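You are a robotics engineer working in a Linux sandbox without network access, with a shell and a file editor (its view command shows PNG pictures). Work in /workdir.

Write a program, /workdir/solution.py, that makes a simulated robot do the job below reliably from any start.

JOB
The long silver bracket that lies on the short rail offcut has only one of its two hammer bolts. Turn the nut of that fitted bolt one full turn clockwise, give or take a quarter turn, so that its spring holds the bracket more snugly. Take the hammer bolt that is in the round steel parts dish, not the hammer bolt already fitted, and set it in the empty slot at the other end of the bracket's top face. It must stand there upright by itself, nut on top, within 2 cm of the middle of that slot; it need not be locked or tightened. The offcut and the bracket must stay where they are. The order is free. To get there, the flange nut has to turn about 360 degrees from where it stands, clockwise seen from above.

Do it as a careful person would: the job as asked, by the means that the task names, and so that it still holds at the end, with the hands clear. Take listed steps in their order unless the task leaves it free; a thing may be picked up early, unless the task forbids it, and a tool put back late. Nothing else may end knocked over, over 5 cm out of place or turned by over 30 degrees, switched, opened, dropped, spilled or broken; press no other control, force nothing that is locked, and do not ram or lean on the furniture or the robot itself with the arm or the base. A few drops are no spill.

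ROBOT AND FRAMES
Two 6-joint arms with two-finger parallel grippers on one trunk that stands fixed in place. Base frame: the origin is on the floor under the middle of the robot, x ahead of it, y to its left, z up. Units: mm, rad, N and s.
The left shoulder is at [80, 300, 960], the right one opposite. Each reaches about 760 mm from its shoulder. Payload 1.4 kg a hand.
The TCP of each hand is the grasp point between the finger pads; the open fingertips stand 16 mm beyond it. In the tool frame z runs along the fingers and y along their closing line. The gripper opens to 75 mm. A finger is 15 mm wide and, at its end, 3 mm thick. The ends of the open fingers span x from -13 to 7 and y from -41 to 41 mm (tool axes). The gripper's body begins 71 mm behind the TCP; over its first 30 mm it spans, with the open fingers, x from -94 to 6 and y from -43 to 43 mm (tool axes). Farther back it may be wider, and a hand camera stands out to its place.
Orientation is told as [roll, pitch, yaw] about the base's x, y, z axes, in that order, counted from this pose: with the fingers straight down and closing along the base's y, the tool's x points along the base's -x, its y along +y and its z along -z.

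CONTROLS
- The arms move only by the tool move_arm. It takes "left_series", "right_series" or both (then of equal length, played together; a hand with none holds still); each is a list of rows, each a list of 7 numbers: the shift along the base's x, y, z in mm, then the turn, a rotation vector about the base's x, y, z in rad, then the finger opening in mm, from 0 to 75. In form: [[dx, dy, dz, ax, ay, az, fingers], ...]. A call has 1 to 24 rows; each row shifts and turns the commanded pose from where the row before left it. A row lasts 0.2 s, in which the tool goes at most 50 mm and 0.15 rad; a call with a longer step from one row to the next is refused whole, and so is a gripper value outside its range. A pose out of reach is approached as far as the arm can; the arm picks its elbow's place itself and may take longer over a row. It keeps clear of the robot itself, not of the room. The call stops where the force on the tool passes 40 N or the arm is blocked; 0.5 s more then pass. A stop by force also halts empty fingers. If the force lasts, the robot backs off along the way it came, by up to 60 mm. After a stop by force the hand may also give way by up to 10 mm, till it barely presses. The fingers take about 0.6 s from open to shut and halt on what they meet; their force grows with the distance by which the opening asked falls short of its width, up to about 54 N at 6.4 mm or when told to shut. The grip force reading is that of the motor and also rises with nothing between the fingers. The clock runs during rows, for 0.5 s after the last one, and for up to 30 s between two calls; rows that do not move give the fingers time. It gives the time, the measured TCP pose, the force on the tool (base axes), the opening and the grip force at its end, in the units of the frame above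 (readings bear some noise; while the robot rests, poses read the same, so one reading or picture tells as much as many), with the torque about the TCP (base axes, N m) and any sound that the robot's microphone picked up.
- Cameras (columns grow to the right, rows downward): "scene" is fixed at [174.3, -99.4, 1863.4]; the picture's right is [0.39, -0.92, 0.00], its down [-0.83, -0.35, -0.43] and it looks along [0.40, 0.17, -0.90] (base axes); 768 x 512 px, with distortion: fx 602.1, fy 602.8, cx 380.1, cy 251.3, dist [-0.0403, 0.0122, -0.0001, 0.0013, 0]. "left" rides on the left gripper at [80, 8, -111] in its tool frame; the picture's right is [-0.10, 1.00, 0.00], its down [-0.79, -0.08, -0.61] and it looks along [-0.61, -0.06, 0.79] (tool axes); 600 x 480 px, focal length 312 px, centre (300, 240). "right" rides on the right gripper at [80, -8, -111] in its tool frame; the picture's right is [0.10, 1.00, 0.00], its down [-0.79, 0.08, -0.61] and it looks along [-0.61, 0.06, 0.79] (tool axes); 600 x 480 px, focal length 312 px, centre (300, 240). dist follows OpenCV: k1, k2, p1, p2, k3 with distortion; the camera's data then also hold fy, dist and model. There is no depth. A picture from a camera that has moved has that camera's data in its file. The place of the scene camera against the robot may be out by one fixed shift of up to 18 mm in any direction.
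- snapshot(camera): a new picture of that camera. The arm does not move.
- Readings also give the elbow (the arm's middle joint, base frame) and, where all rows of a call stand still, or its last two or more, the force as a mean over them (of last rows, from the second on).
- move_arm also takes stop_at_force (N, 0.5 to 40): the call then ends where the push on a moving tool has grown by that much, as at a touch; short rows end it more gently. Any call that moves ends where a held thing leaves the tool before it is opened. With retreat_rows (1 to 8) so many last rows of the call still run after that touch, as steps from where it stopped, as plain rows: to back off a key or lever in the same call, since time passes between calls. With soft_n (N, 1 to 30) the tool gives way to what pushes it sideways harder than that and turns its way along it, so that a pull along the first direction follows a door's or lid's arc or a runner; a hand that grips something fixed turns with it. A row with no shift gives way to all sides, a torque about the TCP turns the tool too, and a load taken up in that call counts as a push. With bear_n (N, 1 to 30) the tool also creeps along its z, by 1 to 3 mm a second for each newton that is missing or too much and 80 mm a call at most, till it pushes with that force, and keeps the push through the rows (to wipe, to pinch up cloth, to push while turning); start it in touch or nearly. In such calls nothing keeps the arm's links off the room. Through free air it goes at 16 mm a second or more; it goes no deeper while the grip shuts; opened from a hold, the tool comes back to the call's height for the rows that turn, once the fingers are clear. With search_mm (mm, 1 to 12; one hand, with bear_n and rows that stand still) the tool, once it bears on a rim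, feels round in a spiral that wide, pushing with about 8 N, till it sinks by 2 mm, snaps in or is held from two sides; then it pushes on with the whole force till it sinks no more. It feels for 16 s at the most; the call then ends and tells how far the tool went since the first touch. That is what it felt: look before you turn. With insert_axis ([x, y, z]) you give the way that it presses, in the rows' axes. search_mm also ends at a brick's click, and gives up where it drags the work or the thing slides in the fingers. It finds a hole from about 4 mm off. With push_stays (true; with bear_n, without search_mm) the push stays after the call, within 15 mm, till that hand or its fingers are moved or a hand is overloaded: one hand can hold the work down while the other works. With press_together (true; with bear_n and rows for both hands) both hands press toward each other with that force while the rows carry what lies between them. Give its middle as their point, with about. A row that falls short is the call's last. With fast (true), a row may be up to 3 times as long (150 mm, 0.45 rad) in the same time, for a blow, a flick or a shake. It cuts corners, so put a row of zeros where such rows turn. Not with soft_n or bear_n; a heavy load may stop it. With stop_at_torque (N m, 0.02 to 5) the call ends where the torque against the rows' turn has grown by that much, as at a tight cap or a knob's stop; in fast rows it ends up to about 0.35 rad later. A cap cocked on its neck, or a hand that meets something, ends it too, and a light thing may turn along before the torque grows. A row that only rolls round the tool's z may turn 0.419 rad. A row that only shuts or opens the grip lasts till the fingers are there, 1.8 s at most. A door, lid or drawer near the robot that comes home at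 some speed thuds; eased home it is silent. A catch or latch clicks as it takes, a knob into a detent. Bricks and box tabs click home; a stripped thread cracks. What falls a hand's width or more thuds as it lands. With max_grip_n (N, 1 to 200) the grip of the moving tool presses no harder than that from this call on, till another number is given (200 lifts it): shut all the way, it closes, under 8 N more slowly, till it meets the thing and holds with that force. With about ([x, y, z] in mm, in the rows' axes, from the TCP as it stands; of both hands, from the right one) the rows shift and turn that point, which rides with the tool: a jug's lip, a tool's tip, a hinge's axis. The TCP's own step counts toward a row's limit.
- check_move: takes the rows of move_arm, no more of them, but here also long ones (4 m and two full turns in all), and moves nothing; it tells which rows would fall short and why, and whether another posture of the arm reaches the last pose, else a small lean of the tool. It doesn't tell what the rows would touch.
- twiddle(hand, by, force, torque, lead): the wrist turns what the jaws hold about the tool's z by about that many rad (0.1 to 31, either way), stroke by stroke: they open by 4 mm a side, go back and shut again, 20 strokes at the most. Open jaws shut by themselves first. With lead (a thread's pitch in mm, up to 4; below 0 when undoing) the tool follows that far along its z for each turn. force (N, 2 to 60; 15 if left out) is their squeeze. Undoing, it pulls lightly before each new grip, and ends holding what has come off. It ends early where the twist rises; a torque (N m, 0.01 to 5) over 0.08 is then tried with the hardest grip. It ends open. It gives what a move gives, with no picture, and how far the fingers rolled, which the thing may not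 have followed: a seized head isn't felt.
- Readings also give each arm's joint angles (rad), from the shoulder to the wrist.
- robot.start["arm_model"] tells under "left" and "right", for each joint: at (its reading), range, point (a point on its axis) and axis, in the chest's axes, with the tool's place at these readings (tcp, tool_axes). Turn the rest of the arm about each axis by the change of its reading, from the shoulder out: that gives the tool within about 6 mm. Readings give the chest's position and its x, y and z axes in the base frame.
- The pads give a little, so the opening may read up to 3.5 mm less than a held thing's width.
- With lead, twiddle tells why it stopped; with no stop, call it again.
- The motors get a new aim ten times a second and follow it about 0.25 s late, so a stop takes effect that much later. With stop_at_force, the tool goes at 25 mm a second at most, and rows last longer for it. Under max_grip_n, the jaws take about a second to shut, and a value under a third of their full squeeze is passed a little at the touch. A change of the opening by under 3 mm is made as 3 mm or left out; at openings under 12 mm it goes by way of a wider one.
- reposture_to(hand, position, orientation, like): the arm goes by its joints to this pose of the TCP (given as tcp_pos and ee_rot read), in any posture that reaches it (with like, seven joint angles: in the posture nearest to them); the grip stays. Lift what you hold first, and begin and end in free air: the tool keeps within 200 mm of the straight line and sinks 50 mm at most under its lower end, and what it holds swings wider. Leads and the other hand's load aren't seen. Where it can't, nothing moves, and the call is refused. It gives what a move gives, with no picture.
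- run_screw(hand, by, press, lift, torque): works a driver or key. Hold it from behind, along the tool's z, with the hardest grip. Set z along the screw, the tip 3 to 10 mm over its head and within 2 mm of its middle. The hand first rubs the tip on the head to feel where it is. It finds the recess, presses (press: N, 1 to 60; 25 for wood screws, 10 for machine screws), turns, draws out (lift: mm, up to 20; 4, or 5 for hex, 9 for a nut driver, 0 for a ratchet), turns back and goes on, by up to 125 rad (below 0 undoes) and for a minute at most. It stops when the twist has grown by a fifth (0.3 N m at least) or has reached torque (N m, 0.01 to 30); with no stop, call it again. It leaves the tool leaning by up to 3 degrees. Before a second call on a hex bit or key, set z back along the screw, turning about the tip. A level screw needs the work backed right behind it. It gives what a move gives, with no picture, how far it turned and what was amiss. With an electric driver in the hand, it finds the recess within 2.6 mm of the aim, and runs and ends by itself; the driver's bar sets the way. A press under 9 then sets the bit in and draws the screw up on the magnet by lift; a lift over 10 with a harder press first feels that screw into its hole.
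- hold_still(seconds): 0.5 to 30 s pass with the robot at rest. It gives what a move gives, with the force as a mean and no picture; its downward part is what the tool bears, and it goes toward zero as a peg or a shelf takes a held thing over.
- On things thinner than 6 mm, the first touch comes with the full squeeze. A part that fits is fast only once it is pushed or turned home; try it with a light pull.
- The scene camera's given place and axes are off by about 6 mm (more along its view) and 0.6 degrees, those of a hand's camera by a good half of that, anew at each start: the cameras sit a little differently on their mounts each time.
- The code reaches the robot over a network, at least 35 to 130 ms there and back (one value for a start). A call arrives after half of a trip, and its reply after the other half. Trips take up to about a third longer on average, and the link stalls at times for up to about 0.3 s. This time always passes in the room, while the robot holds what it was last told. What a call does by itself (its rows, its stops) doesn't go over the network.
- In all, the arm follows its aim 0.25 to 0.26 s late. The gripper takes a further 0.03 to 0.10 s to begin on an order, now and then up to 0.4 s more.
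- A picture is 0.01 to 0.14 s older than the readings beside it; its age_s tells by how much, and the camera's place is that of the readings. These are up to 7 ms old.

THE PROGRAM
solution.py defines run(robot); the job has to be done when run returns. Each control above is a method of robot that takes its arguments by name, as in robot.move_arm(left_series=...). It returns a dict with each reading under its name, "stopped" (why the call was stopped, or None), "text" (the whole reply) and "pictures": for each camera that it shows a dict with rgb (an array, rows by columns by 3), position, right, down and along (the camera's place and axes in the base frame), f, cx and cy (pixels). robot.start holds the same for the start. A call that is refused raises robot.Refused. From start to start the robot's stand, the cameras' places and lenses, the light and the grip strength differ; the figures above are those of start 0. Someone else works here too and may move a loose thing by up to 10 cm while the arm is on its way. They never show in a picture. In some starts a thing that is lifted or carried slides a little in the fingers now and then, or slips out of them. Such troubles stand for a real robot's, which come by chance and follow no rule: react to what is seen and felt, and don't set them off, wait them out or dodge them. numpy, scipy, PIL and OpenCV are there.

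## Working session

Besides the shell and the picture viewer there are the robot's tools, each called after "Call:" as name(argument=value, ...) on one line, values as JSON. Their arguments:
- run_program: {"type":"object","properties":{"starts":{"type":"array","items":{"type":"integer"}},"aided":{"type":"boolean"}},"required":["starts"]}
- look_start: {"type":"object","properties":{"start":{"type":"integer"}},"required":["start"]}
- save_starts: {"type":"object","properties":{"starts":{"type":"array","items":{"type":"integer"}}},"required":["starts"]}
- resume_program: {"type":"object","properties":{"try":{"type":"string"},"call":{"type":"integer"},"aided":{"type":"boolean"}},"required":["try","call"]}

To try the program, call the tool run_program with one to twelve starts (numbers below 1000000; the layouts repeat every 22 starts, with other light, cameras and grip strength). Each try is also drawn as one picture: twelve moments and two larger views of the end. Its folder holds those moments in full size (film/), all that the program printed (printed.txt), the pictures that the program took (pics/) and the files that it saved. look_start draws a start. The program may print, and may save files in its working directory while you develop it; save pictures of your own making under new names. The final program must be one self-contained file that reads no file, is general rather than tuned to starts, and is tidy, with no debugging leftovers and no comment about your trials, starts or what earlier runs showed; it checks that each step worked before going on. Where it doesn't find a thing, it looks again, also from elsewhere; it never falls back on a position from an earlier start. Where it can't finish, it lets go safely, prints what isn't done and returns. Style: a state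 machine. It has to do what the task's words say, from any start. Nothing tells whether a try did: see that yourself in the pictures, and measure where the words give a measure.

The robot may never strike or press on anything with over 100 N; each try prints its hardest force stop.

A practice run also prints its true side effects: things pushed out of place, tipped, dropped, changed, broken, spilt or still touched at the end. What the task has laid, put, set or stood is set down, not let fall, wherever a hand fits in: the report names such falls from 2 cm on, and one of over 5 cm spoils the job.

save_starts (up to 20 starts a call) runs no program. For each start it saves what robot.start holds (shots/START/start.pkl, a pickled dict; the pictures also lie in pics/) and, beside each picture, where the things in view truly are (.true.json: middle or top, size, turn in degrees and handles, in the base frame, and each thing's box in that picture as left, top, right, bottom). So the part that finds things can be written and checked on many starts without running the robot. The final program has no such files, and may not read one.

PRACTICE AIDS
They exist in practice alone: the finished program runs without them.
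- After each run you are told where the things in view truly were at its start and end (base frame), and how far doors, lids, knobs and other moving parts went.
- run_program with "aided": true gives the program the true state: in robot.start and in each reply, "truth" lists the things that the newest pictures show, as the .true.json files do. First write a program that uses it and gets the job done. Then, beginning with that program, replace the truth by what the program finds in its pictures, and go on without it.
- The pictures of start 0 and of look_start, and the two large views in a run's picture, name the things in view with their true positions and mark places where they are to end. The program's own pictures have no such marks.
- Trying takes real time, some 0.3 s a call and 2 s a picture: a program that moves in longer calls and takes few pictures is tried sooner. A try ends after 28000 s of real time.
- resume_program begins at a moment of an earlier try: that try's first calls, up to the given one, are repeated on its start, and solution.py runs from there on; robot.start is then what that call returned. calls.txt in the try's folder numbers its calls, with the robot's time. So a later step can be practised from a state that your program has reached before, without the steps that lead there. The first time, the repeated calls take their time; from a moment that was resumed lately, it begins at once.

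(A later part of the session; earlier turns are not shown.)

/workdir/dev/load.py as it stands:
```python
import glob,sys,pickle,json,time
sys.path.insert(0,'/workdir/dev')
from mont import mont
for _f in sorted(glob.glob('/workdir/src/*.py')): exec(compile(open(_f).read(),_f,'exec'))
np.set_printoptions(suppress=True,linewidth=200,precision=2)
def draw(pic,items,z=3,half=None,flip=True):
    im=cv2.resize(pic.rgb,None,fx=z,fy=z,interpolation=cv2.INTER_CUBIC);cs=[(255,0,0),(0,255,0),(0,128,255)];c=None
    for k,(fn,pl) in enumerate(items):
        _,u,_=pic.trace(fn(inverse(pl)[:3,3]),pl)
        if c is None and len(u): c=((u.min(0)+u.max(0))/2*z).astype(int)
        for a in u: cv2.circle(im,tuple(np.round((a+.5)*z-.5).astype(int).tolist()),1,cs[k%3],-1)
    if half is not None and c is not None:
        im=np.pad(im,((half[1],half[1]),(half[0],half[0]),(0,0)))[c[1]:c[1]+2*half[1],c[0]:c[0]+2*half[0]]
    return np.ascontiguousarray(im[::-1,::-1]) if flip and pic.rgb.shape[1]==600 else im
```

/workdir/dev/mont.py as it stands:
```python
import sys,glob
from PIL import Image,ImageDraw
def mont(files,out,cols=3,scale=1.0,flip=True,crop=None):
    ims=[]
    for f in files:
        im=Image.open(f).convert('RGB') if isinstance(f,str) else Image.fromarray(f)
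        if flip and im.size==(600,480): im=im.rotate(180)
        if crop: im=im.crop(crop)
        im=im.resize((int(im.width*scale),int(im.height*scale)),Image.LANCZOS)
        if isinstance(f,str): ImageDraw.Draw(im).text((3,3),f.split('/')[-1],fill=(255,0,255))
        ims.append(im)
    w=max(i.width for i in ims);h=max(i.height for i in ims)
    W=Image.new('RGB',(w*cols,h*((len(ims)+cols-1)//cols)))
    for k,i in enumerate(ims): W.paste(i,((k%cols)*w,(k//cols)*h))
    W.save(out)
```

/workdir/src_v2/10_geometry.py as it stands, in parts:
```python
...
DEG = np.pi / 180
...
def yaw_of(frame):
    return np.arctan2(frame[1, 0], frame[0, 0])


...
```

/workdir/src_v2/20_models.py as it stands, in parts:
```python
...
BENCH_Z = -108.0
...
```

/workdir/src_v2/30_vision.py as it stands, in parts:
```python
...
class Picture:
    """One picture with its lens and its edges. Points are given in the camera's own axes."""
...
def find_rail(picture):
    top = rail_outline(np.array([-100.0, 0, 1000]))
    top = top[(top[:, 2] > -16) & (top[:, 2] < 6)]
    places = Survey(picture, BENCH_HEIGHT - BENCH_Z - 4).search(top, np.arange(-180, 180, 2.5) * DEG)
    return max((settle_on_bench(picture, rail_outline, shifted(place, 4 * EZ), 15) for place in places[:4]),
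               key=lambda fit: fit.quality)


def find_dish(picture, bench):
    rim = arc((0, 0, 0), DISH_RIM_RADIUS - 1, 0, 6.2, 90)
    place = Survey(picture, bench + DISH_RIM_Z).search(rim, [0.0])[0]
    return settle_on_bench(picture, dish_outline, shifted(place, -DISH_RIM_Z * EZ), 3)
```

```bash
cd /workdir && for d in runs/018_* runs/019_* runs/020_*; do echo $d $(grep ' held ' $d/notes.txt | head -3 | sed 's/held q//; s/\[(.*//' | tr '\n' '|'); done | cut -c1-260; cat runs/018_start8/printed.txt; python3 - <<'E'
import pickle,glob,collections
c=collections.Counter()
import re
for d in glob.glob('/workdir/runs/018_*')[:4]:
    for e in pickle.load(open(d+'/log.pkl','rb'))['log']:
        for l in e['text'].split('\n'):
            c[re.sub(r'[-\d.]+','#',l)[:110]]+=1
for k,v in c.most_common(40): print(v,k)
E
```

```text
runs/018_start11 [103] 0.39/143 [ 5.07 -0.18 17.31] [ 1.05 2.07 -0.81] 16.80 []|[106] 0.52/143 [ 5.04 -0.1 17.38] [-0.11 -0.25 -0.36] 16.80 []|[109] 0.51/142 [ 5.1 -0.05 17.29] [-0.23 -0.34 -0.28] 16.80 []|
runs/018_start16 [108] 0.36/141 [ 5.42 0.11 15.97] [-0.82 1.47 -0.59] 16.60 []|[111] 0.42/139 [ 5.53 0.21 15.43] [-0.13 -0.41 -0.39] 16.60 []|[114] 0.43/140 [ 5.47 0.24 15.72] [-0.14 -0.39 -0.33] 16.60 []|
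runs/018_start17 [103] 0.41/143 [ 6.63 -0.29 15.69] [ 0.86 -1.61 -0.06] 16.80 []|[106] 0.46/144 [ 6.69 -0.18 15.27] [-0.59 -0.63 -0.03] 16.80 []|[109] 0.44/144 [ 7. -0.16 14.73] [-0.35 0.05 -0.33] 16.80 []|
runs/018_start18 [112] 0.42/143 [ 5.12 -0.18 16.86] [ 0.03 1.59 -1.19] 16.80 []|[115] 0.45/143 [ 5.17 -0.17 16.58] [ 0.44 -0.04 0.65] 16.80 []|[118] 0.46/143 [ 5.23 -0.17 16.39] [-0.17 -0.2 -0.27] 16.80 []|
runs/018_start19 [126] 0.44/146 [ 6.05 -0.08 17.2 ] [ 1.19 1.49 -1.36] 16.80 []|[129] 0.47/146 [ 6.33 -0.02 16.56] [-0.24 -0.22 -0.38] 16.80 []|[132] 0.45/146 [ 6.3 -0.05 16.82] [0.12 0.1 0.56] 16.80 []|
runs/018_start20 [120] 0.42/136 [ 3.66 -0.07 15.89] [ 0.45 1.83 -0.34] 16.80 []|[123] 0.50/135 [ 3.59 -0.02 15.95] [-0.15 -0.32 -0.37] 16.80 []|[126] 0.49/135 [ 3.65 -0. 15.86] [-0.18 -0.3 -0.17] 16.80 []|
runs/018_start21 [119] 0.44/139 [ 5.54 -0.07 15.15] [ 0.13 -2.72 0.51] 16.80 []|[122] 0.52/139 [ 5.44 -0.02 15.24] [-0.1 0.07 -0.41] 16.80 []|[125] 0.49/139 [ 5.49 -0.01 15.17] [-0.06 0.03 -0.21] 16.80 []|
runs/018_start22 [99] 0.45/147 [ 7.35 0.08 14.25] [-0.81 -2.87 0.12] 16.80 []|[103] 0.58/147 [ 7.12 0.06 14.85] [0.32 0.38 0.1 ] 16.80 []|[106] 0.54/147 [ 7.16 0.05 14.87] [-0.08 0.05 -0.09] 16.80 []|
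runs/018_start23 [112] 0.44/146 [ 7.8 0.11 16.65] [-0.62 0.5 0.15] 16.60 []|[115] 0.52/146 [ 7.65 0.14 17.07] [0.15 0.01 0.09] 16.60 []|[118] 0.48/146 [ 7.62 0.19 17.21] [ 0. -0.01 -0.22] 16.60 []|
runs/018_start25 [107] 0.44/147 [ 8.12 -0.09 12.99] [-0.28 -2.68 -0.83] 16.60 []|[110] 0.53/147 [ 8.09 -0.03 13.07] [-0.44 -0.06 -0.26] 16.60 []|[113] 0.53/147 [ 8.16 -0.03 12.98] [-0.28 -0.07 -0.17] 16.60 []|
runs/018_start6 [117] 0.42/148 [ 6.92 0.1 14.54] [-0.82 -2.63 0.26] 16.60 []|[120] 0.51/148 [ 6.8 0.11 14.82] [0.11 0.09 0.07] 16.60 []|
runs/018_start8 [107] 0.36/146 [ 6.83 -0.2 17.15] [ 0.26 0.77 -1.15] 16.60 []|[110] 0.43/146 [ 6.89 -0.13 16.79] [0.01 0.17 0.38] 16.60 []|[113] 0.40/145 [ 6.95 -0.09 16.72] [-0.25 0.01 -0.54] 16.60 []|
runs/019_start16 [26] 0.37/141 [ 5.38 0.19 16.24] [-0.92 0.98 0.61] 16.80 |[29] 0.46/139 [ 5.41 0.13 15.98] [-0.15 -0.04 0.22] 16.60 |[32] 0.42/139 [ 5.5 0.12 15.73] [-0.2 -0.19 -0.47] 16.60 |
runs/019_start18 [24] 0.41/138 [ 4.6 0.02 15.72] [-0.64 1.43 -0.32] 16.80 |[27] 0.50/138 [ 4.63 -0. 15.48] [ 0.08 -0.53 0.25] 16.80 |[30] 0.43/138 [ 4.7 -0.02 15.35] [-0.03 0.14 0.06] 16.80 |
runs/019_start20 [25] 0.44/141 [ 5.28 0.08 16.36] [-0.41 1.24 0.52] 16.80 |[28] 0.52/141 [ 5.36 -0.01 16.25] [-0.13 -0.19 -0.07] 16.80 |[31] 0.50/141 [ 5.42 0.03 16.16] [-0.08 -0.2 -0.3 ] 16.80 |
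runs/019_start6 [24] 0.42/145 [ 6.12 0.01 13.97] [ 0.07 -2.72 -0.32] 16.60 |[27] 0.49/143 [ 6.29 -0.01 13.8 ] [0.13 0.32 0.22] 16.60 |[30] 0.48/143 [ 6.03 0.01 14.1 ] [-0.05 0.18 0.02] 16.60 |
runs/020_start16 [26] 0.35/143 [ 6.12 0.12 16.45] [-0.66 0.94 -0.28] 16.60 |[29] 0.42/143 [ 6.24 0.11 16.16] [-0.26 0.13 -0.19] 16.60 |[32] 0.39/142 [ 6.27 0.12 16.05] [-0.12 0.07 -0.17] 16.60 |
runs/020_start20 [31] 0.42/144 [ 6.63 -0.09 16.14] [ 1.03 1.47 -0.43] 16.80 |[34] 0.53/145 [ 6.65 0.01 16.18] [-1.04 -0.06 0.33] 16.80 |[37] 0.47/145 [ 6.71 -0.01 16.09] [-0.4 -0.07 -0.19] 16.80 |
runs/020_start28 [28] 0.49/144 [ 6.24 0.09 14.37] [ 0.13 -2.1 -0.07] 16.80 |[31] 0.53/143 [ 5.98 0.01 14.62] [ 0.65 -0.93 0.45] 16.80 |[34] 0.56/143 [ 5.77 -0. 14.9 ] [ 0.03 -0.13 0.11] 16.80 |
runs/020_start6 [26] 0.41/144 [ 7.21 0.14 13.75] [-0.05 -2.23 -0.12] 16.60 |[29] 0.51/144 [ 7.37 0.04 13.52] [0.18 0.05 0.36] 16.60 |[32] 0.50/143 [ 7.18 0.04 13.65] [-0.16 0.52 -0.1 ] 16.60 |
485 clock: #
485 left_tcp_pos: [#, #, #]
485 left_ee_rot: [#, #, #]
485 left_ft_force: [#, #, #]
485 left_moment: [#, #, #]
485 left_opening: #
485 left_gripper_force: #
485 left_joint angles: [#, #, #, #, #, #, #]
485 left_elbow: [#, #, #]
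485 right_tcp_pos: [#, #, #]
485 right_ee_rot: [#, #, #]
485 right_ft_force: [#, #, #]
485 right_moment: [#, #, #]
485 right_opening: #
485 right_gripper_force: #
485 right_joint angles: [#, #, #, #, #, #, #]
485 right_elbow: [#, #, #]
485 chest position: [#, #, #]
485 chest axes: [[#, #, #], [#, #, #], [#, #, #]]
212 left joints allow a turn about the tool's z of: [#, #]
210 left_mean force: [#, #, #]
210 right_mean force: [#, #, #]
151 right joints allow a turn about the tool's z of: [#, #]
120 taken
```

```bash
cd /workdir && cat > dev/t_scene2.py <<'E'
from load import *
for s in range(0,40):
    st=pickle.load(open('shots/%d/start.pkl'%s,'rb'))
    p=Picture(st['pictures']['scene']);t=time.time()
    r=find_rail(p);d=find_dish(p,r.placement[2,3]+BENCH_Z)
    print(s,'%.2f %.2f'%(r.quality,d.quality),np.round(r.placement[:3,3]),'%.1f'%(yaw_of(r.placement)/DEG),np.round(d.placement[:3,3]-r.placement[:3,3]),'%.1fs'%(time.time()-t))
E
python3 dev/t_scene2.py
```

```text
0 0.60 0.47 [582. 219. 958.] 0.3 [  28. -284. -110.] 2.5s
1 0.56 0.55 [537. 117. 977.] 0.5 [  25. -281. -108.] 2.6s
2 0.65 0.49 [537. 167. 971.] -0.1 [  25. -283. -110.] 2.6s
3 0.59 0.54 [587. 204. 965.] -0.1 [  25. -282. -107.] 2.5s
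4 0.61 0.48 [530. 122. 965.] 0.2 [  26. -282. -110.] 2.5s
5 0.60 0.58 [517. 168. 970.] 0.6 [  26. -280. -106.] 2.5s
6 0.48 0.56 [587. 228. 954.] -0.1 [  24. -285. -106.] 2.5s
7 0.61 0.55 [546. 109. 976.] 0.4 [  27. -282. -104.] 2.5s
8 0.61 0.61 [528. 169. 978.] -0.2 [  23. -280. -105.] 2.6s
9 0.58 0.55 [526. 120. 963.] 0.9 [  27. -282. -106.] 2.7s
10 0.56 0.57 [543. 166. 963.] -0.4 [  21. -282. -105.] 2.7s
11 0.55 0.51 [535. 112. 965.] 0.1 [  24. -282. -109.] 2.7s
12 0.60 0.53 [531. 162. 977.] -0.2 [  22. -280. -108.] 2.6s
13 0.57 0.60 [538. 166. 956.] 0.1 [  25. -280. -105.] 2.6s
14 0.50 0.60 [539. 167. 968.] 0.1 [  23. -281. -108.] 2.6s
15 0.48 0.57 [537. 164. 957.] -0.5 [  24. -285. -109.] 2.5s
16 0.59 0.50 [538. 156. 983.] -0.2 [  23. -281. -108.] 2.5s
17 0.60 0.50 [529. 171. 970.] -0.0 [  25. -280. -108.] 2.5s
18 0.61 0.60 [525. 173. 963.] 0.1 [  24. -280. -105.] 2.5s
19 0.51 0.51 [541. 175. 959.] -0.0 [  26. -285. -109.] 2.6s
20 0.64 0.53 [537. 163. 958.] -0.2 [  23. -282. -107.] 2.6s
21 0.56 0.54 [530. 151. 968.] 0.2 [  25. -281. -106.] 2.6s
22 0.57 0.51 [591. 209. 971.] 0.5 [  29. -284. -110.] 2.7s
23 0.55 0.55 [545. 112. 962.] 0.2 [  24. -281. -108.] 2.6s
24 0.58 0.54 [525. 168. 958.] -0.6 [  22. -280. -107.] 2.6s
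25 0.63 0.56 [579. 221. 962.] 0.5 [  27. -279. -105.] 2.5s
26 0.57 0.53 [540. 119. 969.] -0.2 [  23. -280. -105.] 2.6s
27 0.56 0.53 [537. 163. 964.] -0.1 [  22. -280. -108.] 2.6s
28 0.51 0.58 [584. 226. 972.] 0.3 [  24. -281. -107.] 2.6s
29 0.62 0.62 [534. 122. 964.] -0.1 [  25. -280. -106.] 2.6s
30 0.60 0.58 [521. 154. 966.] -0.0 [  24. -280. -105.] 2.6s
31 0.63 0.50 [547. 111. 958.] -0.4 [  23. -282. -109.] 2.6s
32 0.59 0.55 [531. 156. 985.] 0.3 [  26. -281. -108.] 2.6s
33 0.62 0.60 [539. 114. 979.] 0.3 [  26. -280. -105.] 2.6s
34 0.53 0.48 [545. 164. 979.] -0.0 [  26. -282. -110.] 2.6s
35 0.57 0.53 [536. 160. 971.] 0.3 [  27. -281. -104.] 2.5s
36 0.66 0.48 [533. 159. 976.] 0.1 [  25. -282. -108.] 2.6s
37 0.58 0.57 [533. 167. 969.] 0.3 [  26. -281. -104.] 2.5s
38 0.56 0.51 [532. 168. 963.] -0.4 [  23. -280. -106.] 2.5s
39 0.61 0.51 [538. 172. 958.] 0.3 [  26. -282. -109.] 2.5s
```

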